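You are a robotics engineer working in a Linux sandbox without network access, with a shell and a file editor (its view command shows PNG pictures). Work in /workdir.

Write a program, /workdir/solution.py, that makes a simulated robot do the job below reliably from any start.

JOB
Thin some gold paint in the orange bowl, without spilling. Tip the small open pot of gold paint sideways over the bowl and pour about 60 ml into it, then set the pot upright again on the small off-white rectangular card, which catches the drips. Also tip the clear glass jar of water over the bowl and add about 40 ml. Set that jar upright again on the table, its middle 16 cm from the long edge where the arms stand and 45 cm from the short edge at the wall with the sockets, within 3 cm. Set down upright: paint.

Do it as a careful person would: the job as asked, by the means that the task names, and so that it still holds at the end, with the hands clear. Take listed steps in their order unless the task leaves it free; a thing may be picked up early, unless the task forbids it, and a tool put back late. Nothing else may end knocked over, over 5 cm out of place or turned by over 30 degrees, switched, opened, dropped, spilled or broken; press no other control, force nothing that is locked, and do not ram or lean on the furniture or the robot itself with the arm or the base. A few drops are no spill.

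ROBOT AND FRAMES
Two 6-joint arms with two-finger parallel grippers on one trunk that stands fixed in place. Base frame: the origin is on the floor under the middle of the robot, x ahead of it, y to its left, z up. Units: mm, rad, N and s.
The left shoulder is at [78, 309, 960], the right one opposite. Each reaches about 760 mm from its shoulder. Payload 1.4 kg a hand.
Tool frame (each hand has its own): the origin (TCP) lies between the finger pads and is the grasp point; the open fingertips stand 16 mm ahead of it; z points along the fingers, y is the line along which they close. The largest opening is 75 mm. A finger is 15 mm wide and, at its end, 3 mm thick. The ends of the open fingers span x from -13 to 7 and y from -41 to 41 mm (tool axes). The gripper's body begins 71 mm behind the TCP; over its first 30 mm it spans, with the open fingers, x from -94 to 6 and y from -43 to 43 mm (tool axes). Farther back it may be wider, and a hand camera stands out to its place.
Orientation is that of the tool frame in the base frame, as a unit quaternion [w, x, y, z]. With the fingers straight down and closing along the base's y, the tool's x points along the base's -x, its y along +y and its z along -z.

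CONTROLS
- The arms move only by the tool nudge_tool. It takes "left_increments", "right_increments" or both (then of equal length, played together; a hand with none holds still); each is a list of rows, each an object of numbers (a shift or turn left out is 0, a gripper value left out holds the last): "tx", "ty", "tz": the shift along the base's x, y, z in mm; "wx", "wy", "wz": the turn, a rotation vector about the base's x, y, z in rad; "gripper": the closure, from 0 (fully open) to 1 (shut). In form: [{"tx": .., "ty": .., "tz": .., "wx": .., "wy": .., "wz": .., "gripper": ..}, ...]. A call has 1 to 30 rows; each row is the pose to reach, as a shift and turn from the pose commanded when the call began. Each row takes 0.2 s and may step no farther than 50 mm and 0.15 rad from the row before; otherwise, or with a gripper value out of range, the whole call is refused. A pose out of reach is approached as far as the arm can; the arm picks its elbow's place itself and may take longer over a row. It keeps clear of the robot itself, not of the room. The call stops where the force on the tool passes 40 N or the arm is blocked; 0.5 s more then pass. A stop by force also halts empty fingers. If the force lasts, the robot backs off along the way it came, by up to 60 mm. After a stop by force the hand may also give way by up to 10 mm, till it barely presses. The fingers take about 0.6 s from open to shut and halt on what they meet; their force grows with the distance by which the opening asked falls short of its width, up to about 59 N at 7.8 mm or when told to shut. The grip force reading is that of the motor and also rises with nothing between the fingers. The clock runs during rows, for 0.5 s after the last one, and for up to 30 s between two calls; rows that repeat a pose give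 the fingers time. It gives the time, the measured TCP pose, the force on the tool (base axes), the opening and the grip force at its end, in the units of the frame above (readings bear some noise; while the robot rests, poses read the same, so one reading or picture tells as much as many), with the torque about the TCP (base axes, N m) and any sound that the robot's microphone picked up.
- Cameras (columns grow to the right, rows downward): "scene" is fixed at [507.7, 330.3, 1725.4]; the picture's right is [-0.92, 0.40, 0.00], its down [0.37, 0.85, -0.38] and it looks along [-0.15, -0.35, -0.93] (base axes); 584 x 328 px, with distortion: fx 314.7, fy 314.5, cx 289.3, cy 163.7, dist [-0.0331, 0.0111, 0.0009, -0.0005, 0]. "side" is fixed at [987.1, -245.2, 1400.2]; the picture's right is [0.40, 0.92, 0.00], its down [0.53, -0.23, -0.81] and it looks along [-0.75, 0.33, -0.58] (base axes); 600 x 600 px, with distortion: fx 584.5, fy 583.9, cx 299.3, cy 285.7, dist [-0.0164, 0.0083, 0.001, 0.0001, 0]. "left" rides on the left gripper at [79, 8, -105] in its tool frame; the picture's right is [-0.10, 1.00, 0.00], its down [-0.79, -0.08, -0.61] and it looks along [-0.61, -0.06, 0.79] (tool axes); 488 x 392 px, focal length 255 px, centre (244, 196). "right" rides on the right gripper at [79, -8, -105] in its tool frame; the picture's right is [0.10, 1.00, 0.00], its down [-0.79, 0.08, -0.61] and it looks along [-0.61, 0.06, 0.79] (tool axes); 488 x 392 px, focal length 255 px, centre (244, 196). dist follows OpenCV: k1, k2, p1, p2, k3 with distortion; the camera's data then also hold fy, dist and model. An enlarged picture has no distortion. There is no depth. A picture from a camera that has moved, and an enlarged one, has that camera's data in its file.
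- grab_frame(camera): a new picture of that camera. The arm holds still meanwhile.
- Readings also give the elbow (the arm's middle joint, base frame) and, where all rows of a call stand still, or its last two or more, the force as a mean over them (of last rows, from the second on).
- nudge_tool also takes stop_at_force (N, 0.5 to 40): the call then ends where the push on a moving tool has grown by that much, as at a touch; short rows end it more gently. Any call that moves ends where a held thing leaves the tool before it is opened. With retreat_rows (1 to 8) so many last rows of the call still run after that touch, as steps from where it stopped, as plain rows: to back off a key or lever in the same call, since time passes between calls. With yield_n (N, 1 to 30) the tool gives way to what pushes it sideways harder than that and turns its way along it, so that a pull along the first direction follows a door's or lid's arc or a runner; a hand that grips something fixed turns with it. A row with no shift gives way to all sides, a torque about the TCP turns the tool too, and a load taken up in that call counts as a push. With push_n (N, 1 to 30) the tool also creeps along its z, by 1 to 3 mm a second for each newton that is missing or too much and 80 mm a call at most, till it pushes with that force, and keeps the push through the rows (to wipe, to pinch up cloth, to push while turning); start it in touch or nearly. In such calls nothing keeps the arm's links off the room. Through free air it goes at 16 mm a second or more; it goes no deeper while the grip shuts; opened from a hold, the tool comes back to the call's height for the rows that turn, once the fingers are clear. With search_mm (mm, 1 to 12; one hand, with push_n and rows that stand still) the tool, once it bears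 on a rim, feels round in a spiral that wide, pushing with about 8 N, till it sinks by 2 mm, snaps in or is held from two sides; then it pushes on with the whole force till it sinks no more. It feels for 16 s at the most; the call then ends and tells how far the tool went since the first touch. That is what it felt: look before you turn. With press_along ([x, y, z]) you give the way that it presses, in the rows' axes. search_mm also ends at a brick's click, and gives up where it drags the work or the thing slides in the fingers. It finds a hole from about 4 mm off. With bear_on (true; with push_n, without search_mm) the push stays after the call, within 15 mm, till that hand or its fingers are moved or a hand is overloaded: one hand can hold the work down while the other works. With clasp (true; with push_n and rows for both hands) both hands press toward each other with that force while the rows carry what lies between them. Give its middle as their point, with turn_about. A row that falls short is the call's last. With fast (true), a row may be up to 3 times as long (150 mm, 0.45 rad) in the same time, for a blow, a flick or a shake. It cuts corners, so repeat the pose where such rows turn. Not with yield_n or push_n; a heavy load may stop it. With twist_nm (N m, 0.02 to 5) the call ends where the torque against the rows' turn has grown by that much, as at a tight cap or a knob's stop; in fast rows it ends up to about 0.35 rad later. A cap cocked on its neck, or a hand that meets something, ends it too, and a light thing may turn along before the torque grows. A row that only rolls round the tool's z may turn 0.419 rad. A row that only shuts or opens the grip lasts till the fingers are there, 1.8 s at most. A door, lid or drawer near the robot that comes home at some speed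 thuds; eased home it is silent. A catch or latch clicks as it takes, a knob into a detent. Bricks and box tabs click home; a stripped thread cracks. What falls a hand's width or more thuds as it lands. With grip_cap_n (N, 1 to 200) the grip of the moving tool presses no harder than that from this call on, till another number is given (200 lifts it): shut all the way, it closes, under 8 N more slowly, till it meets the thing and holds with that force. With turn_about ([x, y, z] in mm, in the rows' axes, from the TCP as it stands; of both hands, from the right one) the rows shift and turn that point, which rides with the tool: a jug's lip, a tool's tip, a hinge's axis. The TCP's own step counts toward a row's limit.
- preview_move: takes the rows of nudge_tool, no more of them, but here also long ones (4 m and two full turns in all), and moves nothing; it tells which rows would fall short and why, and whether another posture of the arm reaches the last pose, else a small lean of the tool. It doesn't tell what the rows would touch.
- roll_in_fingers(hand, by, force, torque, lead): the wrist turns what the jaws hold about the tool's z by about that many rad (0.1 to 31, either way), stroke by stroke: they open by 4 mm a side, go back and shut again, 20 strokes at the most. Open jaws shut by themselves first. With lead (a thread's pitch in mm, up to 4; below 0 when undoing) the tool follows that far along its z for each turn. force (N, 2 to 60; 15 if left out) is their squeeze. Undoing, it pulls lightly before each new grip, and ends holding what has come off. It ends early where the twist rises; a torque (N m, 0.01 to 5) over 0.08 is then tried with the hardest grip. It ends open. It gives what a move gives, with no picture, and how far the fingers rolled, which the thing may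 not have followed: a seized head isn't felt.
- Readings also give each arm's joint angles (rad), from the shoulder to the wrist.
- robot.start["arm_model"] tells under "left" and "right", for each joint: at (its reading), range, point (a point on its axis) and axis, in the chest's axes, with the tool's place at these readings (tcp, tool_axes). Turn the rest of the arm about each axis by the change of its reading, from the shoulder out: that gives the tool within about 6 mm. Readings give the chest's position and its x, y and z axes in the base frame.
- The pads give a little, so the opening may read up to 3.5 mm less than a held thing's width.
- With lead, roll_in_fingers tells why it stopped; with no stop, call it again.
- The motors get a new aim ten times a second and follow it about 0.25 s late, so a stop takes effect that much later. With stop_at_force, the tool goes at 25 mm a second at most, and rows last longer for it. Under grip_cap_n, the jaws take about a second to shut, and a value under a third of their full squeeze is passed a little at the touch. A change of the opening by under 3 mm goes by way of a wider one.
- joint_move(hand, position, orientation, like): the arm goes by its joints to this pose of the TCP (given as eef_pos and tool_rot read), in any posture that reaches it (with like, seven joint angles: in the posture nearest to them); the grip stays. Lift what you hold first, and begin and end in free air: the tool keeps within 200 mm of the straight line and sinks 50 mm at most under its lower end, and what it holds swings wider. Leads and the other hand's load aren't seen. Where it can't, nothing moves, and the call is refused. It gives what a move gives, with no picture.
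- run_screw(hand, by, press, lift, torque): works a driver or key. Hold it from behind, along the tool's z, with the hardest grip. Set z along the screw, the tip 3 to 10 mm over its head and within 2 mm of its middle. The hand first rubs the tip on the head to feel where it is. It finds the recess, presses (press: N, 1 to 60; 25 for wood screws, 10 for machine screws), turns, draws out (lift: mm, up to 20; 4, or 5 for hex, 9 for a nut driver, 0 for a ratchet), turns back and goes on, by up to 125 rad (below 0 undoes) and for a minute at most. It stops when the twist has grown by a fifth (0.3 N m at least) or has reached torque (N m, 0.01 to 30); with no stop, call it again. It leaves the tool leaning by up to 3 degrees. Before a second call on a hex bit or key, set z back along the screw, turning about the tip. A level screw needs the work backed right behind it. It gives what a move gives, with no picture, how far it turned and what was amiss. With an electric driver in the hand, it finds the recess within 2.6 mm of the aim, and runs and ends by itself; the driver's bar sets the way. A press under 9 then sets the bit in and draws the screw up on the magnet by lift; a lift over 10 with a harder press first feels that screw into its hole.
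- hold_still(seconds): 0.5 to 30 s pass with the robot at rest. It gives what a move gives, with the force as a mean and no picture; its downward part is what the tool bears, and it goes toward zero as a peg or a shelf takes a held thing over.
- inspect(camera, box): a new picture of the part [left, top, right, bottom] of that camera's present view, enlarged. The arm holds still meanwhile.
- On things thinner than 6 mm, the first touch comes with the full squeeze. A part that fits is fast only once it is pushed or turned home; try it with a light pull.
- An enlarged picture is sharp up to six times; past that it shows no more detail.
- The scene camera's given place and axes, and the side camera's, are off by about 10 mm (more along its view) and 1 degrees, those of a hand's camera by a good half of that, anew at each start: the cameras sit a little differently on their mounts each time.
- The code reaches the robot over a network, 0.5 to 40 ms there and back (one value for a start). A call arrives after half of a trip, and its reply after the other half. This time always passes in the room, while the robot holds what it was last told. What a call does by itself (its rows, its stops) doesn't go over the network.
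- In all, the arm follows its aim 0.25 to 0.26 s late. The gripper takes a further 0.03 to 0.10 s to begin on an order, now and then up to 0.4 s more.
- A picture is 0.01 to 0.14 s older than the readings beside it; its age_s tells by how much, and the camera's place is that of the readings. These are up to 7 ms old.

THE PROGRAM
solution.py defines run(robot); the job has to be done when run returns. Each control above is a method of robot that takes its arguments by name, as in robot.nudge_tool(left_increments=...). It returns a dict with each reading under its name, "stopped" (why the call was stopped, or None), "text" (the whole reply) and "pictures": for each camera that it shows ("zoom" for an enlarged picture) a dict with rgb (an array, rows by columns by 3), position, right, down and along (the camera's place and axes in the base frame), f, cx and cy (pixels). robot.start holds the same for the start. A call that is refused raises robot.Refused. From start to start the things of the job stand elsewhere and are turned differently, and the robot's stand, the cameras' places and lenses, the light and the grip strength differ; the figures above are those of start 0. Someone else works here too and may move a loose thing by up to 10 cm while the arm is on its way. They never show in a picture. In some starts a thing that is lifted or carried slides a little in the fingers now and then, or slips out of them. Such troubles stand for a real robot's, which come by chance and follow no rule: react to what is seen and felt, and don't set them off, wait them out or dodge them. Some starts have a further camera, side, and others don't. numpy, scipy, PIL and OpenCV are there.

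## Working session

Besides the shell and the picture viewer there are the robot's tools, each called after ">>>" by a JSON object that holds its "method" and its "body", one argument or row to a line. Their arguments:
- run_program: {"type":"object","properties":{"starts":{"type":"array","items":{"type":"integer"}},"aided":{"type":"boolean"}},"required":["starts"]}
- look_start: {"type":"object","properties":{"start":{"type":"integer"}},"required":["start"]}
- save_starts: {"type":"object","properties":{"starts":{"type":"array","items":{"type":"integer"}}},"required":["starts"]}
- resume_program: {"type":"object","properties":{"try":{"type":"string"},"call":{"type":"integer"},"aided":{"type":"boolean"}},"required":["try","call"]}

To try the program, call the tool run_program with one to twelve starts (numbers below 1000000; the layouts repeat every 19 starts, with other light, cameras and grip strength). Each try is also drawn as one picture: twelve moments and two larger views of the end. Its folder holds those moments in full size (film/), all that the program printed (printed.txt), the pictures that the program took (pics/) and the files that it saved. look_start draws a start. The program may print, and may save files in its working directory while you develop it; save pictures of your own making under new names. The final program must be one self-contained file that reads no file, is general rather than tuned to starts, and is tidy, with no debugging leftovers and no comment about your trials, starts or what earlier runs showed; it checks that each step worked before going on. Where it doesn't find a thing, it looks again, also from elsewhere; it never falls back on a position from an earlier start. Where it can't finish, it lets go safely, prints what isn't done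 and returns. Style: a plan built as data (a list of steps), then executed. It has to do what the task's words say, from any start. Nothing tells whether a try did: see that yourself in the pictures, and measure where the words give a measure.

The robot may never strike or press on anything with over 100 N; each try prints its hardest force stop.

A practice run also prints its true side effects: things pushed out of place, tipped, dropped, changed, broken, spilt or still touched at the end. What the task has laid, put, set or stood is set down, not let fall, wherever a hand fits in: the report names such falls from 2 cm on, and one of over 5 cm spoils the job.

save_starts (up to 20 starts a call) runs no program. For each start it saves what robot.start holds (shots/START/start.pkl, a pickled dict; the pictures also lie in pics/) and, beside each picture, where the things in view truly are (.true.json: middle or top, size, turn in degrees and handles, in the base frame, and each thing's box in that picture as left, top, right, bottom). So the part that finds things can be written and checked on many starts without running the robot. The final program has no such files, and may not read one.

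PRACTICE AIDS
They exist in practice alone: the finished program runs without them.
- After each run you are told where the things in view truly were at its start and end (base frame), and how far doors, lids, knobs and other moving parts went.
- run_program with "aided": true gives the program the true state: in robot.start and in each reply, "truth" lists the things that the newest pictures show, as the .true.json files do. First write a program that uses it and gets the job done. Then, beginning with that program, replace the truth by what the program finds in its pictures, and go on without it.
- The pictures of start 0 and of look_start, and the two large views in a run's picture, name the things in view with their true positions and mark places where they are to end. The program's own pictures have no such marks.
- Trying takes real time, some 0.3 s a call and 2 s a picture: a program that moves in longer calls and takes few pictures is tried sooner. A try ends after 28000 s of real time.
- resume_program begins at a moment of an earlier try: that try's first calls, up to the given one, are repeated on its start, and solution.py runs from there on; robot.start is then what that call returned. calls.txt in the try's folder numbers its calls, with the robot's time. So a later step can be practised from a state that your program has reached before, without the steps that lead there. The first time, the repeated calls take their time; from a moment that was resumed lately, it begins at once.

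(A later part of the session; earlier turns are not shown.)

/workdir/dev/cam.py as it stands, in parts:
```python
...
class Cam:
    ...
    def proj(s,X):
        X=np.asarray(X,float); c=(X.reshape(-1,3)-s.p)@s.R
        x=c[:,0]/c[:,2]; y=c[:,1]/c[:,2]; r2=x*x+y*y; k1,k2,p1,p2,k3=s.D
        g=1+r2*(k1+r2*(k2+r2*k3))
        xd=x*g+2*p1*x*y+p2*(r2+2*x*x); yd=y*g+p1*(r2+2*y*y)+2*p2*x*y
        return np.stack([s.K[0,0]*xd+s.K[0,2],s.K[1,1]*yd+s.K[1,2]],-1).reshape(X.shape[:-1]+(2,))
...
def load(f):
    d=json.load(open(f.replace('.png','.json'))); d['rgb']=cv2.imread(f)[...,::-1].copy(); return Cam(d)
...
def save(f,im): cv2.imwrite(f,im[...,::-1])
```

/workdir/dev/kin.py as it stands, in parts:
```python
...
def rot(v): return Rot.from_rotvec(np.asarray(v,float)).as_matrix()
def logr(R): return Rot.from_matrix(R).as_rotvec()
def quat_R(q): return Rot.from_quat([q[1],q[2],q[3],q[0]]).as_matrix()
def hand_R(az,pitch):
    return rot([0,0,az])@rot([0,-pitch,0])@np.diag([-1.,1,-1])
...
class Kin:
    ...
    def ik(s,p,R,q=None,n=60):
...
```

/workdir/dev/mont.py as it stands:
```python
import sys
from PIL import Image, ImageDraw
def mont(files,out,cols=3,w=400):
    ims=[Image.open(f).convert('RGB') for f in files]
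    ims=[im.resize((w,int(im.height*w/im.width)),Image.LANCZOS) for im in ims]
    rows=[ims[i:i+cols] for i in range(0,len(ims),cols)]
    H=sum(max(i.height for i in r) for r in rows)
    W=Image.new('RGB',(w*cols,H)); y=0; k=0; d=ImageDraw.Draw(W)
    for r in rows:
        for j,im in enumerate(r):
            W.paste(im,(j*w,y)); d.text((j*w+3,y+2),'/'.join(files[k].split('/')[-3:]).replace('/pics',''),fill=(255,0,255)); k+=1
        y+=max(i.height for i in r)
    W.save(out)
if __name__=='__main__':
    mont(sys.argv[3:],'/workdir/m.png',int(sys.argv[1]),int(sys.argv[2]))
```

```bash
cd /workdir; cat > dev/bot.py <<'EOF'
import pickle, time
np.set_printoptions(precision=2,suppress=True,linewidth=150)
BASE={'left':np.array([60,300.]),'right':np.array([60,-300.])}
class Bot:
    def __init__(s,robot):
        s.r=robot; s.last=robot.start; s.log=[]; s.kin={k:Kin(robot.start,k) for k in BASE}
        s.cmd={k:s.pose(k) for k in BASE}
    def pose(s,side): return np.array(s.last[side+'_eef_pos']),quat_R(s.last[side+'_tool_rot'])
    def move(s,side,p,R,grip=None,step=35,astep=0.12,**kw):
        p0,R0=s.cmd[side]; d=np.array(p)-p0; w=logr(R@R0.T)
        n=int(max(1,np.ceil(np.linalg.norm(d)/step),np.ceil(np.linalg.norm(w)/astep)))
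        rows=[]
        for i in range(1,n+1):
            f=i/n; row=dict(zip(('tx','ty','tz','wx','wy','wz'),map(float,np.r_[d*f,w*f])))
            if grip is not None: row['gripper']=grip
            rows.append(row)
        s.last=s.r.nudge_tool(**{side+'_increments':rows},**kw); s.cmd[side]=(np.array(p,float),R)
        p1,R1=s.pose(side)
        print('move',side,p1,'err',p1-p,np.degrees(logr(R1@R.T)),s.last['stopped'],s.last[side+'_force'],s.last[side+'_finger_gap'],s.last[side+'_grasp_force'],[t for t in s.last.get('truth',[]) if t.get('tilt',0)>0 and 'jar' in t['name']])
        if s.last['stopped']: print(s.last['text']); s.cmd[side]=(p1,R1)
        return s.last
    def pic(s,cam,box=None,tag=''):
        r=s.r.grab_frame(camera=cam) if box is None else s.r.inspect(camera=cam,box=[int(b) for b in box])
        s.log.append(dict(tag=tag,cam=cam,box=box,pic=list(r['pictures'].values())[0],read={k:v for k,v in s.last.items() if k!='pictures'},truth=r.get('truth')))
        return list(r['pictures'].values())[0]
    def zoom_at(s,cam,X,half,tag=''):
        d=s.r.start['pictures'][cam]; c=np.array(X)-d['position']; z=c@d['along']
        u=d['cx']+d['f']*c@d['right']/z; v=d['cy']+d['f']*c@d['down']/z; h=half*d['f']/z
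        H,W=d['rgb'].shape[:2]; w=h*W/H
        u=np.clip(u,w,W-w); v=np.clip(v,h,H-h)
        return s.pic(cam,[u-w,v-h,u+w,v+h],tag)
    def park(s,side):
        sg=1 if side=='left' else -1; az=sg*np.radians(45)
        s.move(side,np.r_[BASE[side]+200*np.array([np.cos(az),np.sin(az)]),1050],hand_R(az,0))
    def dump(s): pickle.dump(dict(log=s.log,start={k:v for k,v in s.r.start.items()}),open('log.pkl','wb'))
EOF
cat dev/kin.py dev/bot.py > solution.py; cat >> solution.py <<'EOF'
def run(robot):
    b=Bot(robot)
    b.park('left'); b.park('right')
    b.pic('scene',tag='map')
    for i in range(3):
        for j in range(3):
            b.pic('scene',[i*189,j*106,i*189+206,j*106+116],'tile')
    rng=np.random.default_rng(1)
    for side in ('left','right'):
        sg=1 if side=='left' else -1
        b.pic(side,tag='hand')
        n=0
        while n<16:
            p=np.array([rng.uniform(350,560),sg*rng.uniform(-30,330),rng.uniform(920,1020)])
            az=np.arctan2(*(p[:2]-BASE[side])[::-1])+rng.uniform(-.5,.5)
            R=hand_R(az,np.radians(rng.choice([-10,0,20,48])))
            if n>=12:
                az=np.arctan2(*(p[:2]-BASE[side])[::-1])-sg*0.35; p[2]=930
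                a=az-sg*np.radians(65); R=rot(np.cross(Z,[np.cos(a),np.sin(a),0])*np.radians(65))@hand_R(az,np.radians(48))
            if b.kin[side].ik(p,R) is None: continue
            n+=1
            b.move(side,p,R); b.pic(side,tag='hand')
        b.park(side)
    if 'side' in robot.start['pictures']:
        p=np.array([450,-50,950.])
        for az in (-0.35,1.2):
            b.move('right',p,hand_R(az+0.0,np.radians(30 if az<0 else 0)))
            b.zoom_at('side',p+[0,0,80],140,'shape')
    b.dump()
EOF
```

```text
(no output)
```

>>> {"method": "run_program", "body": {
  "starts": [0,4,13],
  "aided": true
}}

```text
start 0: the program ran to its end; ended at 81 s after 84 calls; force stops 0; side effects: none; picture: runs/005_start0/film.png
truly, at the start (base frame, mm): poster paint jar middle [506.0, 75.0, 793.0], turned 27.0 degrees; bead bowl middle [372.0, -78.0, 775.0], turned 0.0 degrees; cardboard gift tag middle [535.0, 270.0, 751.0], turned -113.0 degrees; rinsing jar middle [373.0, -270.0, 795.0], turned -104.0 degrees; craft table front top [445.0, 20.0, 750.0], turned -90.0 degrees; lid middle [380.0, 170.0, 757.0], turned -90.0 degrees
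truly, at the end (base frame, mm): poster paint jar middle [506.0, 75.0, 793.0], turned 27.0 degrees; bead bowl middle [372.0, -78.0, 775.0], turned 0.0 degrees; cardboard gift tag middle [535.0, 270.0, 751.0], turned -113.0 degrees; rinsing jar middle [373.0, -270.0, 795.0], turned -104.0 degrees; craft table front top [445.0, 20.0, 750.0], turned -90.0 degrees; lid middle [380.0, 170.0, 757.0], turned -90.0 degrees; glue gun stand middle [693.0, -193.0, 766.0], turned to -0.0 degrees (shut 0.0, open 135.0); narrow mirror petal middle [806.0, 90.0, 757.0], turned -90.0 degrees; scalloped mirror petal middle [808.0, 116.0, 766.0], turned -90.0 degrees; crushed mirror petal middle [824.0, 44.0, 769.0], turned -90.0 degrees; scalloped mirror petal middle [822.0, 103.0, 761.0], turned -90.0 degrees; glue gun middle [731.0, -254.0, 778.0], turned 124.0 degrees; scalloped mirror petal middle [834.0, -35.0, 761.0], turned -90.0 degrees; cardboard disc middle [845.0, -24.0, 753.0], turned -90.0 degrees; narrow mirror petal middle [827.0, -88.0, 757.0], turned -90.0 degrees; gridded backing paper middle [854.0, 4.0, 752.0]
truly, parts that move: glue gun stand turns from 0 (shut) to 135 (open) degrees: -0 at the start, -0 to -0 on the way, -0 at the end; glue gun trigger turns from 0 (shut) to 16 (open) degrees: -0 at the start, -0 to -0 on the way, -0 at the end; glue gun switch slides from 0 (shut) to 9 (open) mm: -0 at the start, -0 to -0 on the way, -0 at the end
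 40.9 893.7] err [ 22.62   6.61 -36.3 ] [13.9   3.02 -9.85] None [6.4, -6.9, -3.2] 75.0 0.0 []
move left [461.8  12.6 895.7] err [ 23.35   4.47 -34.3 ] [13.66  1.22 -9.99] None [4.4, -6.3, -2.2] 75.0 0.1 []
move left [ 223.   446.  1020.3] err [ 21.58   4.58 -29.7 ] [  0.54  -0.4  -16.29] None [-2.4, -2.6, -2.1] 75.0 0.0 []
move right [505.5 -41.2 983.8] err [-14.66  51.85   9.43] [ 0.19 -3.32  6.48] None [-6.2, -5.3, -4.2] 75.1 0.1 []
move right [519.7 -21.8 934.2] err [-39.49  35.76 -11.49] [-7.23  5.32  4.78] None [8.1, 6.6, 1.4] 75.1 0.1 []
move right [ 398.  -173.8  965.4] err [-40.39  35.59  -0.19] [-2.34  2.99  7.48] None [-2.9, -0.9, -1.4] 75.1 0.2 []
move right [462.9 -67.1 956.5] err [-39.66  34.3   -8.34] [-7.68  3.03  4.73] None [-0.2, -1.2, 0.6] 75.1 0.0 []
move right [332.7  -9.3 946.2] err [-40.34  33.87  -2.18] [-5.05  1.36  6.94] None [-3.5, -6.4, -1.5] 75.1 0.0 []
move right [ 325.3 -109.3  935.8] err [-40.89  36.54  -5.48] [-3.91  4.05  7.43] None [-0.4, -0.3, -0.6] 75.1 0.0 []
move right [ 415.3 -216.7  945.6] err [-40.97  35.93  -3.9 ] [-7.47  1.76  4.18] None [5.6, 1.7, 1.4] 75.1 0.1 []
move right [ 338.9 -280.7  956. ] err [-42.4   36.69  -4.16] [-1.99  4.61  7.61] None [-6.1, 0.2, -3.1] 75.1 0.0 []
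move right [486.   19.8 994. ] err [-41.87  34.61   0.64] [-6.54  2.51  4.19] None [-8.4, -7.6, -4.7] 75.1 0.1 []
move right [ 359.8 -236.4  953.9] err [-38.9   36.44  -5.11] [-2.61  3.31  7.62] None [7.2, 2.4, 2.1] 75.1 0.1 []
move right [ 386.  -167.   953.7] err [-39.56  33.94  -4.4 ] [-3.99  4.24  7.22] None [2.7, 1.5, 0.8] 75.1 0.1 []
move right [ 312.9 -112.4 1008.6] err [-40.61  35.29  -8.56] [-4.65  3.64  7.09] None [-2.9, -2.8, -3.9] 75.1 0.0 []
move right [467.9 -93.4 932.5] err [-39.23  36.     2.5 ] [-7.51  2.01  0.93] None [-2.9, -3.2, 1.6] 75.1 0.0 []
move right [ 374.1 -292.1  923.5] err [-39.64  37.55  -6.5 ] [-6.53  6.21  1.57] None [3.9, 4.8, -1.2] 75.1 0.2 []
move right [ 434.  -226.7  929.3] err [-43.19  33.47  -0.7 ] [-7.45  4.32  0.61] None [-4.2, -5.8, 0.8] 75.1 0.1 []
move right [314.9 -94.3 922.8] err [-40.66  36.55  -7.2 ] [-9.01  1.88  1.22] None [1.6, 0.6, -2.0] 75.1 0.0 []
move right [ 183.3 -360.9 1026.7] err [-18.12  80.52 -23.3 ] [-7.9   1.15 23.72] None [1.2, 0.2, 0.6] 75.1 0.2 []
move right [435.1  31.9 932.5] err [-14.9  81.9 -17.5] [-16.6    0.62  17.07] None [-8.7, -11.4, -3.5] 75.1 0.1 []
move right [452.7  53.1 938.4] err [  2.7 103.1 -11.6] [  7.12 -16.14  20.1 ] None [-8.9, -8.9, -4.0] 75.1 0.2 []

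start 4: the program ran to its end; ended at 81 s after 84 calls; force stops 0; side effects: none; picture: runs/005_start4/film.png
truly, at the start (base frame, mm): poster paint jar middle [394.0, 49.0, 793.0], turned 51.0 degrees; bead bowl middle [472.0, -87.0, 775.0], turned 14.0 degrees; cardboard gift tag middle [505.0, 191.0, 751.0], turned 114.0 degrees; rinsing jar middle [367.0, -307.0, 795.0], turned -168.0 degrees; craft table front top [445.0, 20.0, 750.0], turned -90.0 degrees; lid middle [380.0, 170.0, 757.0], turned -90.0 degrees; glue gun stand middle [693.0, -193.0, 766.0], turned to -0.0 degrees (shut 0.0, open 135.0)
truly, at the end (base frame, mm): poster paint jar middle [394.0, 49.0, 793.0], turned 51.0 degrees; bead bowl middle [472.0, -87.0, 775.0], turned 14.0 degrees; cardboard gift tag middle [505.0, 191.0, 751.0], turned 114.0 degrees; rinsing jar middle [367.0, -307.0, 795.0], turned -168.0 degrees; craft table front top [445.0, 20.0, 750.0], turned -90.0 degrees; lid middle [380.0, 170.0, 757.0], turned -90.0 degrees; glue gun stand middle [693.0, -193.0, 766.0], turned to -0.0 degrees (shut 0.0, open 135.0); glue gun middle [731.0, -254.0, 778.0], turned 124.0 degrees; narrow mirror petal middle [806.0, 90.0, 757.0], turned -90.0 degrees; glue gun trigger middle [739.0, -267.0, 794.0], turned to -0.0 degrees (shut 0.0, open 16.0); crushed mirror petal middle [824.0, 44.0, 769.0], turned -90.0 degrees; scalloped mirror petal middle [808.0, 116.0, 766.0], turned -90.0 degrees; loaded glue stick middle [753.0, -287.0, 868.0], turned 124.0 degrees; scalloped mirror petal middle [834.0, -35.0, 761.0], turned -90.0 degrees; scalloped mirror petal middle [822.0, 103.0, 761.0], turned -90.0 degrees; narrow mirror petal middle [827.0, -88.0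, 757.0], turned -90.0 degrees
truly, parts that move: glue gun stand turns from 0 (shut) to 135 (open) degrees: -0 at the start, -0 to -0 on the way, -0 at the end; glue gun switch slides from 0 (shut) to 9 (open) mm: -0 at the start, -0 to -0 on the way, -0 at the end; glue gun trigger turns from 0 (shut) to 16 (open) degrees: -0 at the start, -0 to -0 on the way, -0 at the end
eft [518.9  37.9 890.2] err [ 23.72   3.61 -39.8 ] [13.77  3.2  -9.64] None [6.5, -6.5, -1.8] 75.1 0.0 []
move left [464.1  10.4 891.3] err [ 25.65   2.27 -38.7 ] [13.35  1.51 -9.61] None [2.7, -5.3, -1.7] 75.1 0.1 []
move left [ 225.   444.6 1018.5] err [ 23.58   3.18 -31.5 ] [  0.86  -0.27 -15.93] None [-2.8, -3.6, -3.4] 75.1 0.0 []
move right [514.8 -78.3 985.3] err [-5.36 14.75 10.93] [-0.9  -1.74  5.49] None [-5.8, -2.9, -2.8] 75.0 0.0 []
move right [537.6 -49.6 942.5] err [-21.59   7.96  -3.19] [-5.68  4.62  3.84] None [5.4, 3.2, 1.4] 75.0 0.1 []
move right [ 412.4 -202.7  967. ] err [-25.99   6.69   1.41] [-2.66  2.82  6.53] None [-2.9, -0.2, -2.5] 75.0 0.1 []
move right [477.8 -94.2 959.5] err [-24.76   7.2   -5.34] [-6.67  3.27  3.79] None [8.0, 2.8, 2.0] 75.0 0.1 []
move right [347.6 -39.3 949.5] err [-25.44   3.87   1.12] [-4.93  1.71  5.74] None [0.4, -0.9, -0.5] 75.0 0.0 []
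move right [ 341.1 -136.4  939.9] err [-25.09   9.44  -1.38] [-3.77  4.41  6.53] None [5.8, 3.6, 1.5] 75.0 0.1 []
move right [ 431.  -245.6  950.2] err [-25.27   7.03   0.7 ] [-6.82  2.31  3.63] None [2.9, 0.7, 1.8] 75.0 0.1 []
move right [ 354.3 -308.8  960.6] err [-27.     8.59   0.44] [-1.74  4.69  6.26] None [-4.9, -0.4, -2.0] 75.0 0.1 []
move right [500.6  -8.8 993.7] err [-27.27   6.01   0.34] [-6.05  3.02  3.54] None [-8.2, -8.3, -3.9] 75.0 0.0 []
move right [ 374.4 -264.   955.7] err [-24.3    8.84  -3.31] [-3.08  3.29  6.64] None [4.7, 1.9, 1.3] 75.0 0.1 []
move right [ 401.9 -195.1  954.4] err [-23.66   5.84  -3.7 ] [-3.79  4.29  6.07] None [6.3, 1.3, 1.6] 75.0 0.1 []
move right [ 328.9 -141.8 1013.3] err [-24.61   5.89  -3.86] [-4.22  3.97  5.77] None [2.2, -0.2, -0.1] 75.0 0.1 []
move right [ 482.8 -121.7  935.4] err [-24.33   7.7    5.4 ] [-6.7  1.5  0.3] None [-0.1, 0.5, 2.2] 75.0 0.1 []
move right [ 388.2 -321.1  930.2] err [-25.54   8.55   0.2 ] [-6.22  5.66  0.78] None [4.5, 5.0, -1.8] 75.0 0.1 []
move right [ 448.7 -257.9  932.8] err [-28.49   2.27   2.8 ] [-6.98  3.69 -0.28] None [-1.1, -2.2, 1.5] 75.0 0.2 []
move right [ 332.3 -123.3  926.7] err [-23.26   7.55  -3.3 ] [-7.62  1.09  0.33] None [0.9, 0.6, -1.1] 75.0 0.1 []
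move right [ 192.8 -400.4 1033.1] err [ -8.62  41.02 -16.9 ] [-5.66  1.97 18.25] None [-2.2, 2.3, -1.8] 75.0 0.1 []
move right [441.2 -10.8 938.4] err [ -8.8  39.2 -11.6] [-12.7    2.21  12.95] None [-6.5, -9.2, -2.5] 75.0 0.1 []
move right [453.9   2.2 931.1] err [  3.9  52.2 -18.9] [ 2.74 -9.72 18.27] None [3.4, 2.9, -1.0] 75.0 0.0 []

start 13: the program ran to its end; ended at 83 s after 84 calls; force stops 0; side effects: none; picture: runs/005_start13/film.png
truly, at the start (base frame, mm): poster paint jar middle [393.0, 129.0, 793.0], turned 62.0 degrees; bead bowl middle [421.0, -65.0, 775.0], turned 15.0 degrees; cardboard gift tag middle [527.0, 241.0, 751.0], turned 175.0 degrees; rinsing jar middle [356.0, -243.0, 795.0], turned 65.0 degrees; craft table front top [445.0, 70.0, 750.0], turned -90.0 degrees; lid middle [380.0, 220.0, 757.0], turned -90.0 degrees
truly, at the end (base frame, mm): poster paint jar middle [393.0, 129.0, 793.0], turned 62.0 degrees; bead bowl middle [421.0, -65.0, 775.0], turned 15.0 degrees; cardboard gift tag middle [527.0, 241.0, 751.0], turned 175.0 degrees; rinsing jar middle [356.0, -243.0, 795.0], turned 65.0 degrees; craft table front top [445.0, 70.0, 750.0], turned -90.0 degrees; lid middle [380.0, 220.0, 757.0], turned -90.0 degrees; glue gun stand middle [693.0, -143.0, 766.0], turned to -0.0 degrees (shut 0.0, open 135.0); glue gun middle [731.0, -204.0, 778.0], turned 124.0 degrees; glue gun trigger middle [739.0, -217.0, 794.0], turned to -0.0 degrees (shut 0.0, open 16.0); narrow mirror petal middle [806.0, 140.0, 757.0], turned -90.0 degrees; loaded glue stick middle [753.0, -237.0, 868.0], turned 124.0 degrees; crushed mirror petal middle [824.0, 94.0, 769.0], turned -90.0 degrees; scalloped mirror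 petal middle [808.0, 166.0, 766.0], turned -90.0 degrees
truly, parts that move: glue gun stand turns from 0 (shut) to 135 (open) degrees: -0 at the start, -0 to -0 on the way, -0 at the end; glue gun trigger turns from 0 (shut) to 16 (open) degrees: -0 at the start, -0 to -0 on the way, -0 at the end; glue gun switch slides from 0 (shut) to 9 (open) mm: -0 at the start, -0 to -0 on the way, -0 at the end
95.6] err [ 18.72   9.01 -34.4 ] [13.24  2.97 -9.29] None [4.6, -6.5, -2.1] 75.2 0.1 []
move left [459.5  14.8 898.4] err [ 21.05   6.67 -31.6 ] [12.92  1.13 -9.46] None [4.3, -7.7, -2.1] 75.2 0.1 []
move left [ 219.5  447.3 1023.8] err [ 18.08   5.88 -26.2 ] [  0.6   -0.25 -15.09] None [-2.2, -3.5, -3.4] 75.2 0.0 []
move right [472.6 -63.3 982.8] err [-47.56  29.75   8.43] [-3.05  4.21  3.77] None [-5.7, -3.5, -1.6] 74.7 0.0 []
move right [510.5 -29.1 940. ] err [-48.69  28.46  -5.69] [-5.34  6.01  2.49] None [8.5, 5.7, 0.7] 74.7 0.1 []
move right [ 390.7 -179.2  972.5] err [-47.69  30.19   6.91] [-3.26  3.65  4.67] None [-9.2, -2.7, -3.9] 74.7 0.0 []
move right [454.4 -73.5 964.7] err [-48.16  27.9   -0.14] [-6.17  4.47  2.55] None [0.5, -0.7, 0.0] 74.7 0.1 []
move right [326.3 -17.6 952.2] err [-46.74  25.57   3.82] [-5.16  2.2   4.28] None [-3.4, -4.8, -2.3] 74.7 0.0 []
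move right [ 316.4 -116.2  941.4] err [-49.79  29.64   0.12] [-3.58  5.5   4.47] None [5.1, 4.2, 1.2] 74.7 0.1 []
move right [ 408.3 -225.   951.7] err [-47.97  27.63   2.2 ] [-6.5   3.45  1.81] None [2.5, 1.3, -1.2] 74.7 0.2 []
move right [ 333.1 -286.8  962.5] err [-48.2   30.59   2.34] [-1.53  5.35  4.87] None [-1.3, 0.7, -0.4] 74.7 0.1 []
move right [476.3  12.8 997.9] err [-51.57  27.61   4.54] [-5.16  4.1   2.09] None [-6.1, -6.3, -4.0] 74.7 0.1 []
move right [ 351.3 -242.7  959.3] err [-47.4   30.14   0.29] [-4.14  3.23  4.61] None [6.4, 1.2, 0.4] 74.7 0.1 []
move right [ 376.6 -172.9  958.3] err [-48.96  28.04   0.2 ] [-3.68  5.26  4.35] None [7.5, 2.2, 2.2] 74.7 0.1 []
move right [ 303.6 -118.4 1015.8] err [-49.91  29.29  -1.36] [-4.49  4.68  4.09] None [-0.9, -0.4, -3.5] 74.7 0.1 []
move right [ 458.2 -100.   937.5] err [-48.93  29.4    7.5 ] [-5.73  0.99 -1.39] None [-0.1, -0.3, 1.5] 74.7 0.1 []
move right [ 365.2 -299.6  930.7] err [-48.54  30.05   0.7 ] [-5.61  4.29 -1.06] None [3.4, 4.3, -0.6] 74.7 0.1 []
move right [ 426.5 -235.5  932.7] err [-50.69  24.67   2.7 ] [-6.77  2.69 -1.87] None [-3.3, -4.7, 0.5] 74.7 0.1 []
move right [ 307.2 -103.4  929.4] err [-48.36  27.45  -0.6 ] [-7.26  0.8  -1.13] None [1.1, -0.1, -1.7] 74.7 0.0 []
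move right [ 183.8 -351.3 1027. ] err [-17.62  90.12 -23.  ] [-11.7    1.09  26.29] None [-2.0, 0.9, -1.3] 74.7 0.1 []
move right [429.7  33.6 934.2] err [-20.3  83.6 -15.8] [-20.16   0.27  17.75] None [-2.3, -3.2, 0.0] 74.7 0.1 []
move right [425.6  33.4 932.5] err [-24.4  83.4 -17.5] [  3.53 -10.91  25.88] None [-9.1, -8.6, -2.9] 74.7 0.0 []
```

```bash
cd /workdir; head -8 runs/005_start0/printed.txt; python3 -c "
import pickle
L=pickle.load(open('runs/005_start0/log.pkl','rb'))['log']
print(L[0]['read']['text'])
print([l['read']['text'] for l in L if l['cam']=='left'][1][-600:])
"; python3 dev/mont.py 2 700 runs/005_start0/pics/003_scene.png runs/005_start4/pics/003_scene.png $(ls runs/005_start0/pics/*zoom.png | tail -2)
```

```text
move left [ 231.7  440.8 1034.2] err [ 30.28  -0.62 -15.8 ] [  0.51  -0.04 -16.18] None [3.0, 1.6, 2.7] 75.0 0.0 []
move right [ 240.4 -321.6 1030.6] err [ 38.98 119.82 -19.4 ] [-0.22 -0.53 19.82] None [2.8, -1.1, 1.5] 75.1 0.0 []
move left [466.2 267.  948.9] err [ 27.3   -0.97 -12.02] [  0.22  -0.69 -15.62] None [-11.4, 1.7, -3.5] 75.0 0.1 []
move left [388.1 240.4 956.3] err [ 32.31  -0.86 -17.51] [  0.09  -0.13 -15.74] None [4.0, -1.0, 0.6] 75.0 0.0 []
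move left [443.3 133.  915.7] err [ 29.63  -0.26 -17.7 ] [ 10.66  -6.1  -10.15] None [2.7, 0.8, 0.7] 75.0 0.1 []
move left [385.  158.9 952. ] err [ 26.69  -1.39 -13.93] [ -0.4   -0.58 -15.43] None [1.1, -0.5, 0.2] 75.0 0.1 []
move left [555.7 179.4 934.8] err [ 26.65  -4.06 -11.21] [  5.37   0.12 -15.41] None [-13.2, 4.8, -4.2] 75.0 0.2 []
move left [488.5 153.2 976.3] err [ 31.51  -0.72 -19.  ] [  4.12  -3.64 -14.49] None [9.7, -2.7, 2.3] 75.0 0.1 []
time_s: 4.3
left_eef_pos: [231.7, 440.8, 1034.1]
left_tool_rot: [0.002, -0.248, 0.969, 0.004]
left_force: [2.3, 0.6, 1.5]
left_ft_torque: [0.02, -0.02, -0.01]
left_finger_gap: 75.0
left_grasp_force: 0.1
left_joint angles: [-0.653, -0.01, 0.0, 1.62, 1.527, 1.576, -0.15]
left_elbow: [73.6, 310.7, 1224.5]
right_eef_pos: [240.4, -321.6, 1030.6]
right_tool_rot: [0.005, 0.218, 0.976, 0.0]
right_force: [2.8, -1.1, 1.5]
right_ft_torque: [-0.07, 0.01, -0.03]
right_finger_gap: 75.1
right_grasp_force: 0.0
right_joint angles: [-0.18, -0.171, 0.0, 1.777, 1.527, 1.573, 0.258]
right_elbow: [32.5, -298.2, 1221.8]
right hand out of reach, approached as far as the arm can: row 6 (row 6: joint 4 at its end (1 is at the shoulder); short by 32.0 mm and 0.087 rad)
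right joints allow a turn about the tool's z of: [0.524, -1.047]
chest position: [0.1, -0.2, 960.0]
chest axes: [[1.0, 0.0, 0.0], [0.0, 1.0, 0.0], [0.0, 0.0, 1.0]]
ger_gap: 75.0
left_grasp_force: 0.1
left_joint angles: [0.105, 0.738, 0.0, 0.937, 1.456, 1.574, -0.202]
left_elbow: [253.0, 278.4, 1154.4]
right_eef_pos: [240.3, -321.6, 1030.5]
right_tool_rot: [0.005, 0.218, 0.976, 0.0]
right_force: [2.9, 1.0, 2.0]
right_ft_torque: [-0.04, -0.01, -0.06]
right_finger_gap: 75.1
right_grasp_force: 0.0
right_joint angles: [-0.18, -0.171, 0.0, 1.778, 1.527, 1.573, 0.26]
right_elbow: [32.5, -298.2, 1221.8]
left joints allow a turn about the tool's z of: [1.92, -2.269]
chest position: [0.1, -0.2, 960.0]
chest axes: [[1.0, 0.0, 0.0], [0.0, 1.0, 0.0], [0.0, 0.0, 1.0]]
```

View /workdir/m.png

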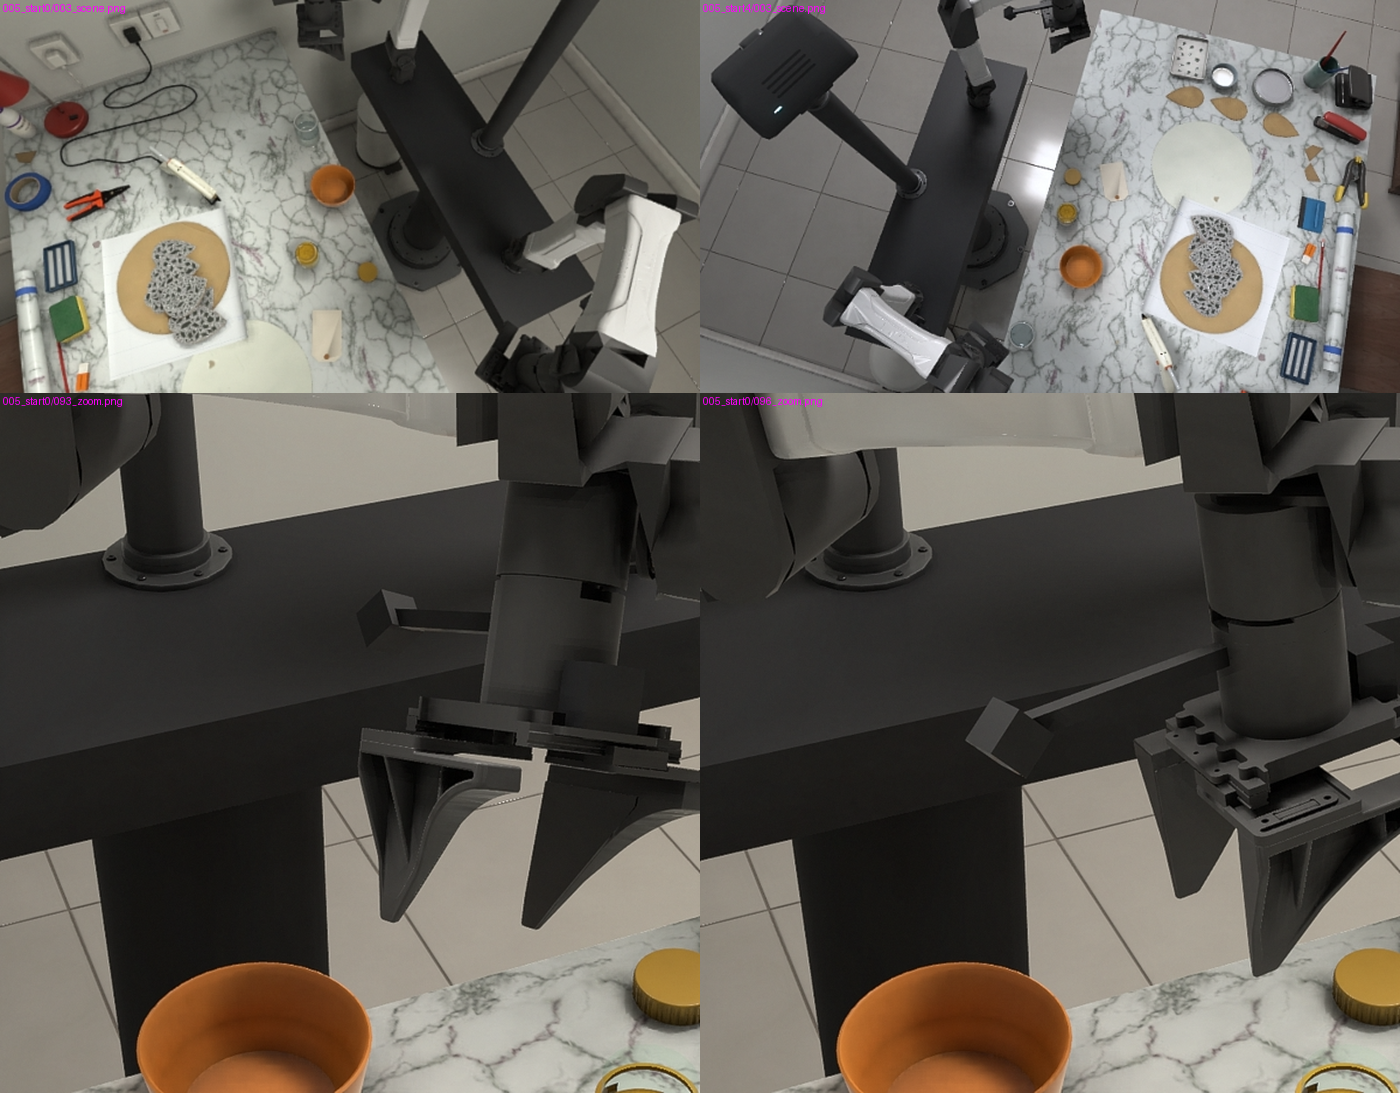

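```bash
cd /workdir/dev; cat > reg.py <<'EOF'
import numpy as np, cv2, pickle, copy
from scipy.optimize import least_squares
from kin import *
from cam import *
TZ=750.
X0,Y0,NX,NY=200.,-850.,800,1500
def grid(x0,y0,nx,ny,res=1.):
    x,y=np.meshgrid(x0+res*np.arange(nx),y0+res*np.arange(ny),indexing='ij')
    return np.stack([x,y,np.full_like(x,TZ)],-1)
def sample(cam,G,img=None,margin=2):
    img=cam.rgb if img is None else img
    uv=cam.proj(G).astype(np.float32); h,w=img.shape[:2]
    ok=(uv[...,0]>margin)&(uv[...,0]<w-1-margin)&(uv[...,1]>margin)&(uv[...,1]<h-1-margin)&((G-cam.p)@cam.R[:,2]>1)
    uv[~ok]=0
    return cv2.remap(img,uv[...,0],uv[...,1],cv2.INTER_LINEAR),ok,uv
def veins(rgb,ok,fine=1.2,coarse=7.):
    g=np.log(rgb.astype(np.float32).mean(-1)+12); m=ok.astype(np.float32)
    b=lambda s:cv2.GaussianBlur(g*m,(0,0),s)/np.maximum(cv2.GaussianBlur(m,(0,0),s),1e-3)
    d=(b(fine)-b(coarse))*m
    sd=np.sqrt(cv2.GaussianBlur(d*d,(0,0),2*coarse)/np.maximum(cv2.GaussianBlur(m,(0,0),2*coarse),1e-3))
    return np.clip(d/(sd+0.02),-2.5,2.5)
class Map:
    def __init__(s,cams):
        G=grid(X0,Y0,NX,NY); acc=np.zeros((NX,NY,3),np.float32); W=np.zeros((NX,NY),np.float32)
        for c in cams:
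            im,ok,uv=sample(c,G); h,w=c.rgb.shape[:2]
            wt=ok*np.minimum(np.minimum(uv[...,0],w-uv[...,0]),np.minimum(uv[...,1],h-uv[...,1])).clip(0,25)
            acc+=im*wt[...,None]; W+=wt
        s.ok=W>0; s.rgb=(acc/np.maximum(W,1e-3)[...,None]).astype(np.uint8); s.v=veins(s.rgb,s.ok)
def load_run(d):
    D=pickle.load(open(d+'/log.pkl','rb')); return D['log'],D['start']
if __name__=='__main__':
    L,S=load_run('../runs/005_start0')
    M=Map([Cam(l['pic']) for l in L if l['tag']=='tile'])
    save('/workdir/m.png',np.vstack([M.rgb[:600],np.repeat((M.v[:600]*50+128).astype(np.uint8)[...,None],3,-1)]))
EOF
python3 reg.py
```

```text
(no output)
```

View /workdir/m.png

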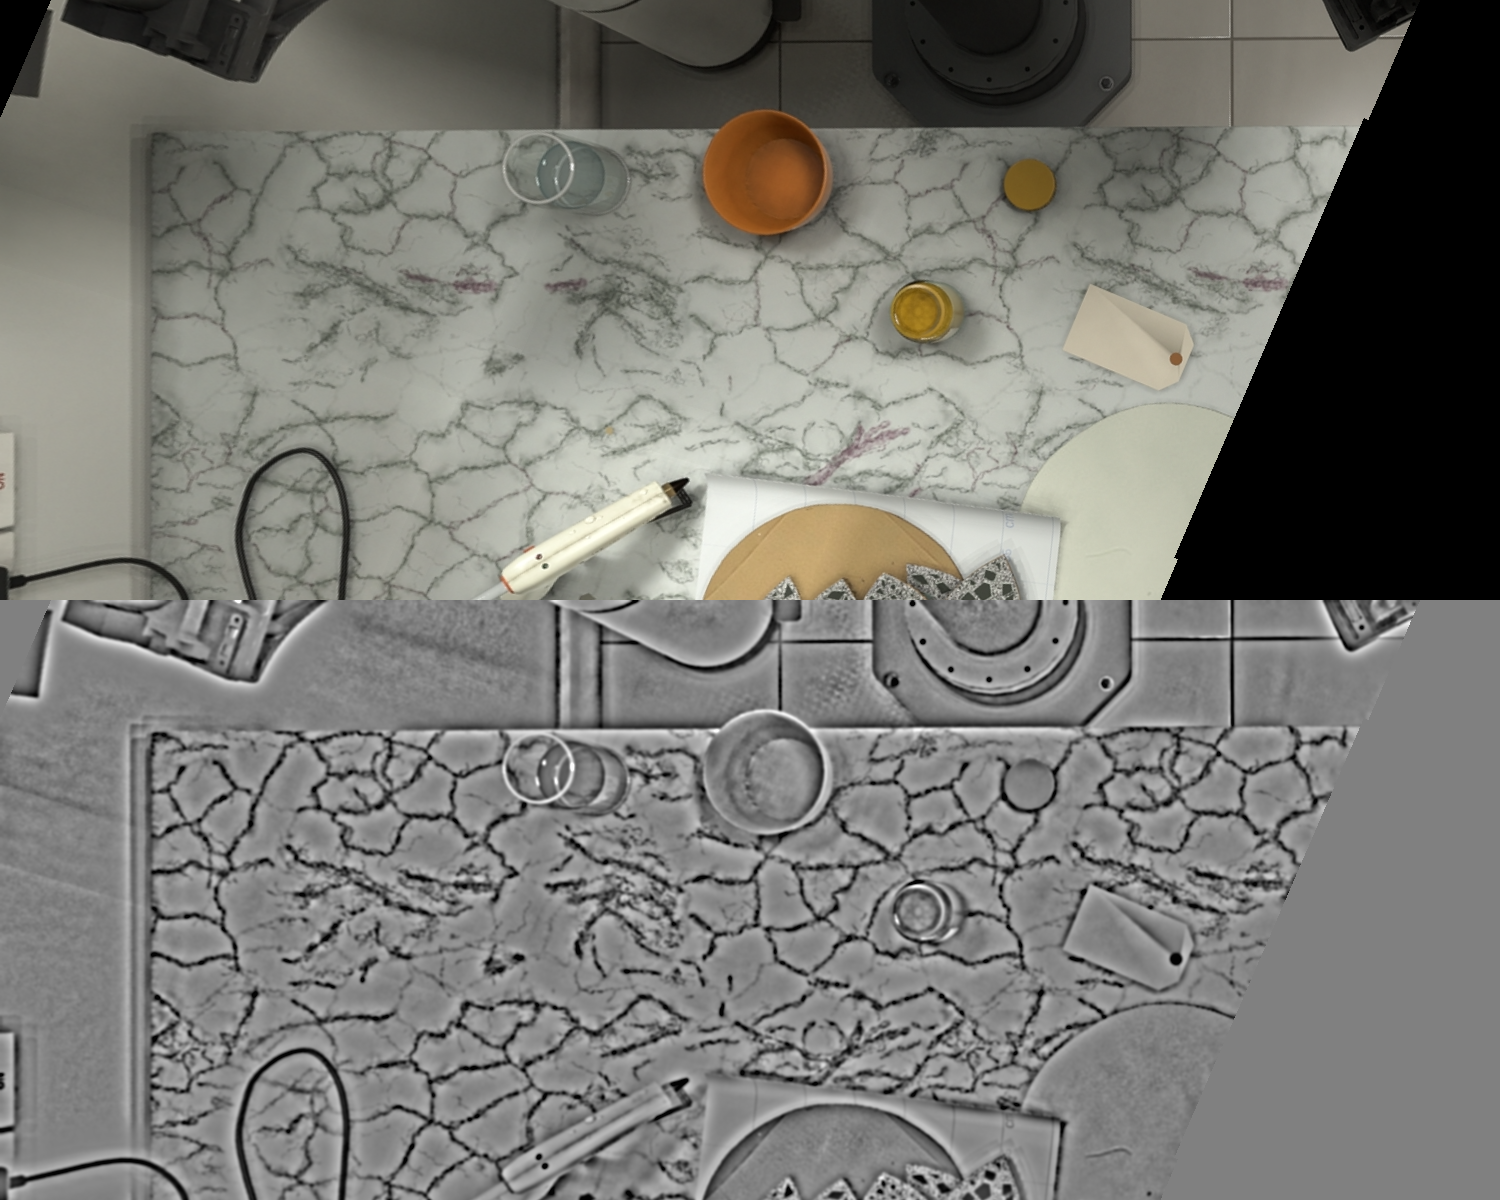

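```bash
cd /workdir/dev; cat >> reg.py <<'EOF'

def matches(M,cam,radius,half=16,stride=16,maxres=3.0):
    G=grid(X0,Y0,NX//8,NY//8,8.); _,ok,uv=sample(cam,G)
    d=np.linalg.norm(G-cam.p,axis=-1); res=d*d/(cam.p[2]-TZ)/cam.K[0,0]
    ok&=(res<maxres)&M.ok[::8,::8][:ok.shape[0],:ok.shape[1]]
    if ok.sum()<20: return np.zeros((0,3)),np.zeros((0,2))
    ii,jj=np.nonzero(ok); i0,i1,j0,j1=ii.min()*8,ii.max()*8,jj.min()*8,jj.max()*8
    G=grid(X0+i0,Y0+j0,i1-i0+1,j1-j0+1); im,ok,uv=sample(cam,G)
    d=np.linalg.norm(G-cam.p,axis=-1); ok&=d*d/(cam.p[2]-TZ)/cam.K[0,0]<maxres
    g=im.max(-1); ok&=g>0.45*np.percentile(g[ok],75)
    v=veins(im,ok); X=[];U=[]
    for i in range(half,v.shape[0]-half,stride):
        for j in range(half,v.shape[1]-half,stride):
            if ok[i-half:i+half+1,j-half:j+half+1].mean()<0.9: continue
            t=v[i-half:i+half+1,j-half:j+half+1]
            if t.std()<0.3: continue
            a,b=max(0,i+i0-half-radius),max(0,j+j0-half-radius)
            w=M.v[a:i+i0+half+radius+1,b:j+j0+half+radius+1]
            s=cv2.matchTemplate(w,t,cv2.TM_CCOEFF_NORMED); _,m,_,(x,y)=cv2.minMaxLoc(s)
            if m<0.55 or not(0<x<s.shape[1]-1 and 0<y<s.shape[0]-1): continue
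            dy=0.5*(s[y-1,x]-s[y+1,x])/(s[y-1,x]-2*m+s[y+1,x]-1e-9); dx=0.5*(s[y,x-1]-s[y,x+1])/(s[y,x-1]-2*m+s[y,x+1]-1e-9)
            X.append([X0+a+y+dy+half,Y0+b+x+dx+half,TZ]); U.append(uv[i,j])
    return np.array(X).reshape(-1,3),np.array(U,float).reshape(-1,2)
def moved(cam,x):
    c=copy.copy(cam); c.p=cam.p+x[:3]; c.R=rot(x[3:])@cam.R; return c
def register(M,cam,verbose=False):
    cur=cam; rng=np.random.default_rng(0)
    for radius,tol in ((70,3.5),(14,1.5),(5,1.0)):
        X,U=matches(M,cur,radius)
        if len(X)<8: return None,0,0
        Y=cur.on(U,TZ)
        H,inl=cv2.findHomography(Y[:,:2],X[:,:2],cv2.RANSAC,tol,maxIters=5000)
        if H is None: return None,0,0
        inl=inl.ravel()>0; X,U=X[inl],U[inl]
        def f(x): return np.r_[(moved(cam,x).on(U,TZ)-X)[:,:2].ravel(),x[:3]/30,x[3:]/0.15]
        x=least_squares(f,np.r_[cur.p-cam.p,logr(cur.R@cam.R.T)],loss='soft_l1',x_scale=[1,1,1,.005,.005,.005]).x
        cur=moved(cam,x); rms=np.sqrt(np.mean(f(x)[:-6]**2))
        if verbose: print(radius,len(inl),inl.sum(),rms)
    return cur,inl.sum(),rms
EOF
cat > t_reg.py <<'EOF'
from reg import *
import sys,time
np.set_printoptions(precision=1,suppress=True,linewidth=200)
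for d in sys.argv[1:]:
    L,S=load_run(d)
    M=Map([Cam(l['pic']) for l in L if l['tag']=='tile']); out=[]
    for l in L:
        if l['tag']!='hand': continue
        c=Cam(l['pic']); t=time.time(); r,n,rms=register(M,c); side=l['cam']
        if r is None: print(side,'fail',c.p); continue
        p=np.array(l['read'][side+'_eef_pos']); Rt=quat_R(l['read'][side+'_tool_rot']); dR=r.R@c.R.T
        tcp=r.p+dR@(p-c.p)
        out.append((side,l['read'],c.p,c.R,r.p,r.R,n,rms))
        if d==sys.argv[1]: print(side,p,'n',n,'rms %.2f'%rms,'dcam',r.p-c.p,'dtcp',tcp-p,'drot(tool)',np.degrees(Rt.T@logr(dR)),'%.1fs'%(time.time()-t))
    pickle.dump((S,out),open(d+'/reg.pkl','wb'))
EOF
python3 t_reg.py ../runs/005_start0 ../runs/005_start4 ../runs/005_start13
```

```text
left [ 231.7  440.8 1034.1] n 153 rms 0.21 dcam [  3.2  21.3 -10.4] dtcp [11.8 18.1 -4.8] drot(tool) [ 3.1 -3.5  1. ] 3.2s
left [466.2 267.  948.9] n 256 rms 0.28 dcam [  7.2  15.  -10.4] dtcp [11.2  8.  -5. ] drot(tool) [ 2.5 -3.4  0.7] 3.7s
left [388.1 240.4 956.3] n 234 rms 0.23 dcam [  7.2  11.1 -11.2] dtcp [10.1  3.9 -5.5] drot(tool) [ 1.8 -3.8  0.6] 3.8s
left [443.3 133.  915.7] n 44 rms 0.15 dcam [9.9 9.2 2.2] dtcp [6.7 5.  8.1] drot(tool) [ 1.1 -3.1  1.4] 1.0s
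left [385.  158.9 952. ] n 235 rms 0.25 dcam [  6.4   6.9 -12.1] dtcp [ 6.9 -0.4 -6.1] drot(tool) [ 0.9 -4.   0.7] 3.3s
left [555.7 179.4 934.8] n 152 rms 0.23 dcam [ 8.6 16.9 -5.9] dtcp [10.   9.5 -1.4] drot(tool) [ 3.  -2.4  0.8] 2.4s
left [488.5 153.2 976.3] n 213 rms 0.21 dcam [ 9.5  8.9 -6.6] dtcp [ 9.   3.7 -0.1] drot(tool) [ 0.7 -3.5  1.1] 3.1s
left [523.  249.6 922.2] n 50 rms 0.28 dcam [12.1 17.3 -2. ] dtcp [12.   9.2  2.7] drot(tool) [ 3.3 -2.6  0.8] 0.8s
left [417.3  -1.6 990.6] n 40 rms 0.12 dcam [10.   8.3 -1.9] dtcp [6.8 3.2 2.2] drot(tool) [ 2.  -2.2  1. ] 0.7s
left [478.7  66.4 911.7] n 74 rms 0.10 dcam [10.4 10.3  1.3] dtcp [7.2 5.2 6.4] drot(tool) [ 1.8 -2.7  1.2] 1.0s
left [528.2 269.4 935.4] n 148 rms 0.27 dcam [ 8.7 13.  -5.8] dtcp [9.7 7.1 1.2] drot(tool) [ 1.1 -3.7  1.1] 2.2s
left [546.2 312.8 923.3] n 121 rms 0.28 dcam [ 7.9 15.8 -6.1] dtcp [10.2  9.2  0.5] drot(tool) [ 2.1 -3.5  1. ] 1.6s
left [563.1 273.4 979.8] n 100 rms 0.21 dcam [16.3 17.8  5.4] dtcp [22.  10.6 17.3] drot(tool) [ 2.2 -6.1  0.7] 1.8s
left [425.7 251.5 899. ] n 136 rms 0.35 dcam [10.1 11.7 -5.3] dtcp [ 8.4  4.6 -4.5] drot(tool) [ 0.8 -3.1 -0.2] 2.5s
left [545.8  38.7 905.8] n 137 rms 0.21 dcam [11.  10.3 -5.7] dtcp [ 7.5  4.9 -4.9] drot(tool) [ 0.2 -2.8  0.3] 2.1s
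left [517.8  40.9 893.7] n 160 rms 0.14 dcam [ 9.9  8.9 -7.9] dtcp [ 6.3  3.7 -7.2] drot(tool) [ 0.1 -2.8  0.5] 2.3s
left [461.8  12.6 895.7] n 202 rms 0.17 dcam [ 9.6  6.5 -7.8] dtcp [ 5.6  1.6 -6.8] drot(tool) [ 0.  -2.8  0.3] 2.6s
right [ 239.8 -321.2 1030.5] n 176 rms 0.36 dcam [12.8 14.3 -6.8] dtcp [  9.4  24.2 -11.2] drot(tool) [-2.   3.6 -2.8] 4.8s
right [505.5 -41.2 983.8] n 276 rms 0.24 dcam [  5.9  -5.9 -18.1] dtcp [ -5.3  -4.2 -33.3] drot(tool) [ 0.1  7.9 -3.7] 4.1s
right [519.7 -21.8 934.2] n 110 rms 0.16 dcam [18.1 -0.8 -0.9] dtcp [15.1  5.3 -9. ] drot(tool) [-1.   3.1 -4.2] 1.4s
right [ 398.  -173.8  965.4] n 364 rms 0.39 dcam [16.   7.5 -2.6] dtcp [ 6.5 12.2 -5.9] drot(tool) [-2.5  3.1 -2.9] 5.0s
right [462.9 -67.1 956.5] n 129 rms 0.20 dcam [14.8 -0.9 -7.1] dtcp [  9.5   4.7 -17.5] drot(tool) [-1.6  4.2 -4. ] 1.7s
right [332.7  -9.3 946.2] n 217 rms 0.26 dcam [18.9 -0.5 -1.9] dtcp [  9.7   0.3 -10. ] drot(tool) [-1.1  4.3 -3.4] 3.7s
right [ 325.3 -109.3  935.8] n 227 rms 0.34 dcam [15.6  2.  -2.8] dtcp [  7.4   6.  -10.7] drot(tool) [-0.6  4.3 -3.8] 3.6s
right [ 415.3 -216.7  945.6] n 132 rms 0.17 dcam [13.3 10.2 -9.6] dtcp [  8.1  15.8 -17.4] drot(tool) [-2.6  3.1 -2.6] 1.4s
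right [ 338.9 -280.7  956. ] n 306 rms 0.30 dcam [10.5 11.3 -5.9] dtcp [  5.6  19.6 -12.5] drot(tool) [-1.9  3.6 -3.4] 4.0s
right [486.   19.8 994. ] n 89 rms 0.17 dcam [15.7 -3.2 -6.6] dtcp [ 11.2   1.9 -17.5] drot(tool) [-0.8  4.4 -4.5] 1.3s
right [ 359.8 -236.4  953.9] n 250 rms 0.29 dcam [15.9 11.4 -5.9] dtcp [ 6.2 16.  -7.6] drot(tool) [-3.2  2.  -2.8] 4.1s
right [ 386.  -167.   953.7] n 313 rms 0.34 dcam [14.2  4.2 -3.9] dtcp [  6.1   9.2 -10.9] drot(tool) [-1.7  3.9 -3.1] 4.2s
right [ 312.9 -112.4 1008.6] n 268 rms 0.32 dcam [15.3  2.9 -4.6] dtcp [  6.8   6.2 -11.9] drot(tool) [-1.1  4.  -3.5] 4.3s
right [467.9 -93.4 932.5] n 212 rms 0.21 dcam [26.3  4.8 -4. ] dtcp [ 17.9   3.4 -15.6] drot(tool) [-3.1  1.  -6.2] 2.9s
right [ 374.1 -292.1  923.5] n 200 rms 0.29 dcam [22.9  8.3 -5. ] dtcp [ 14.7  10.  -16.1] drot(tool) [-2.9  1.1 -6. ] 2.8s
right [ 434.  -226.7  929.3] n 230 rms 0.26 dcam [24.   5.9 -4.5] dtcp [ 15.8   6.1 -15.7] drot(tool) [-3.   1.2 -5.9] 2.7s
right [314.9 -94.3 922.8] n 179 rms 0.31 dcam [28.3  6.5 -2.2] dtcp [ 20.8   1.7 -13.9] drot(tool) [-2.7  1.8 -6.6] 2.9s
```

```bash
cd /workdir/dev; cat > t_met.py <<'EOF'
from reg import *
import mont
np.set_printoptions(precision=2,suppress=True,linewidth=200)
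fs=[]
for d in ('../runs/005_start0','../runs/005_start4','../runs/005_start13'):
    L,S=load_run(d); T={t['name']:t for t in S['truth']}
    cams=[Cam(l['pic']) for l in L if l['tag']=='tile']
    row=[]
    for n,z in (('bead bowl',801),('poster paint jar',820),('lid',765),('rinsing jar',839),('cardboard gift tag',753)):
        c=T[n]['centre']; G=grid(c[0]-80,c[1]-80,320,320,.5); G[...,2]=z
        acc=0;W=0
        for cam in cams:
            im,ok,uv=sample(cam,G); acc=acc+im*ok[...,None].astype(float); W=W+ok
        row.append((acc/np.maximum(W,1)[...,None]).astype(np.uint8))
    fs.append(np.hstack(row))
save('/workdir/m.png',np.vstack(fs))
EOF
python3 t_met.py
```

```text
(no output)
```

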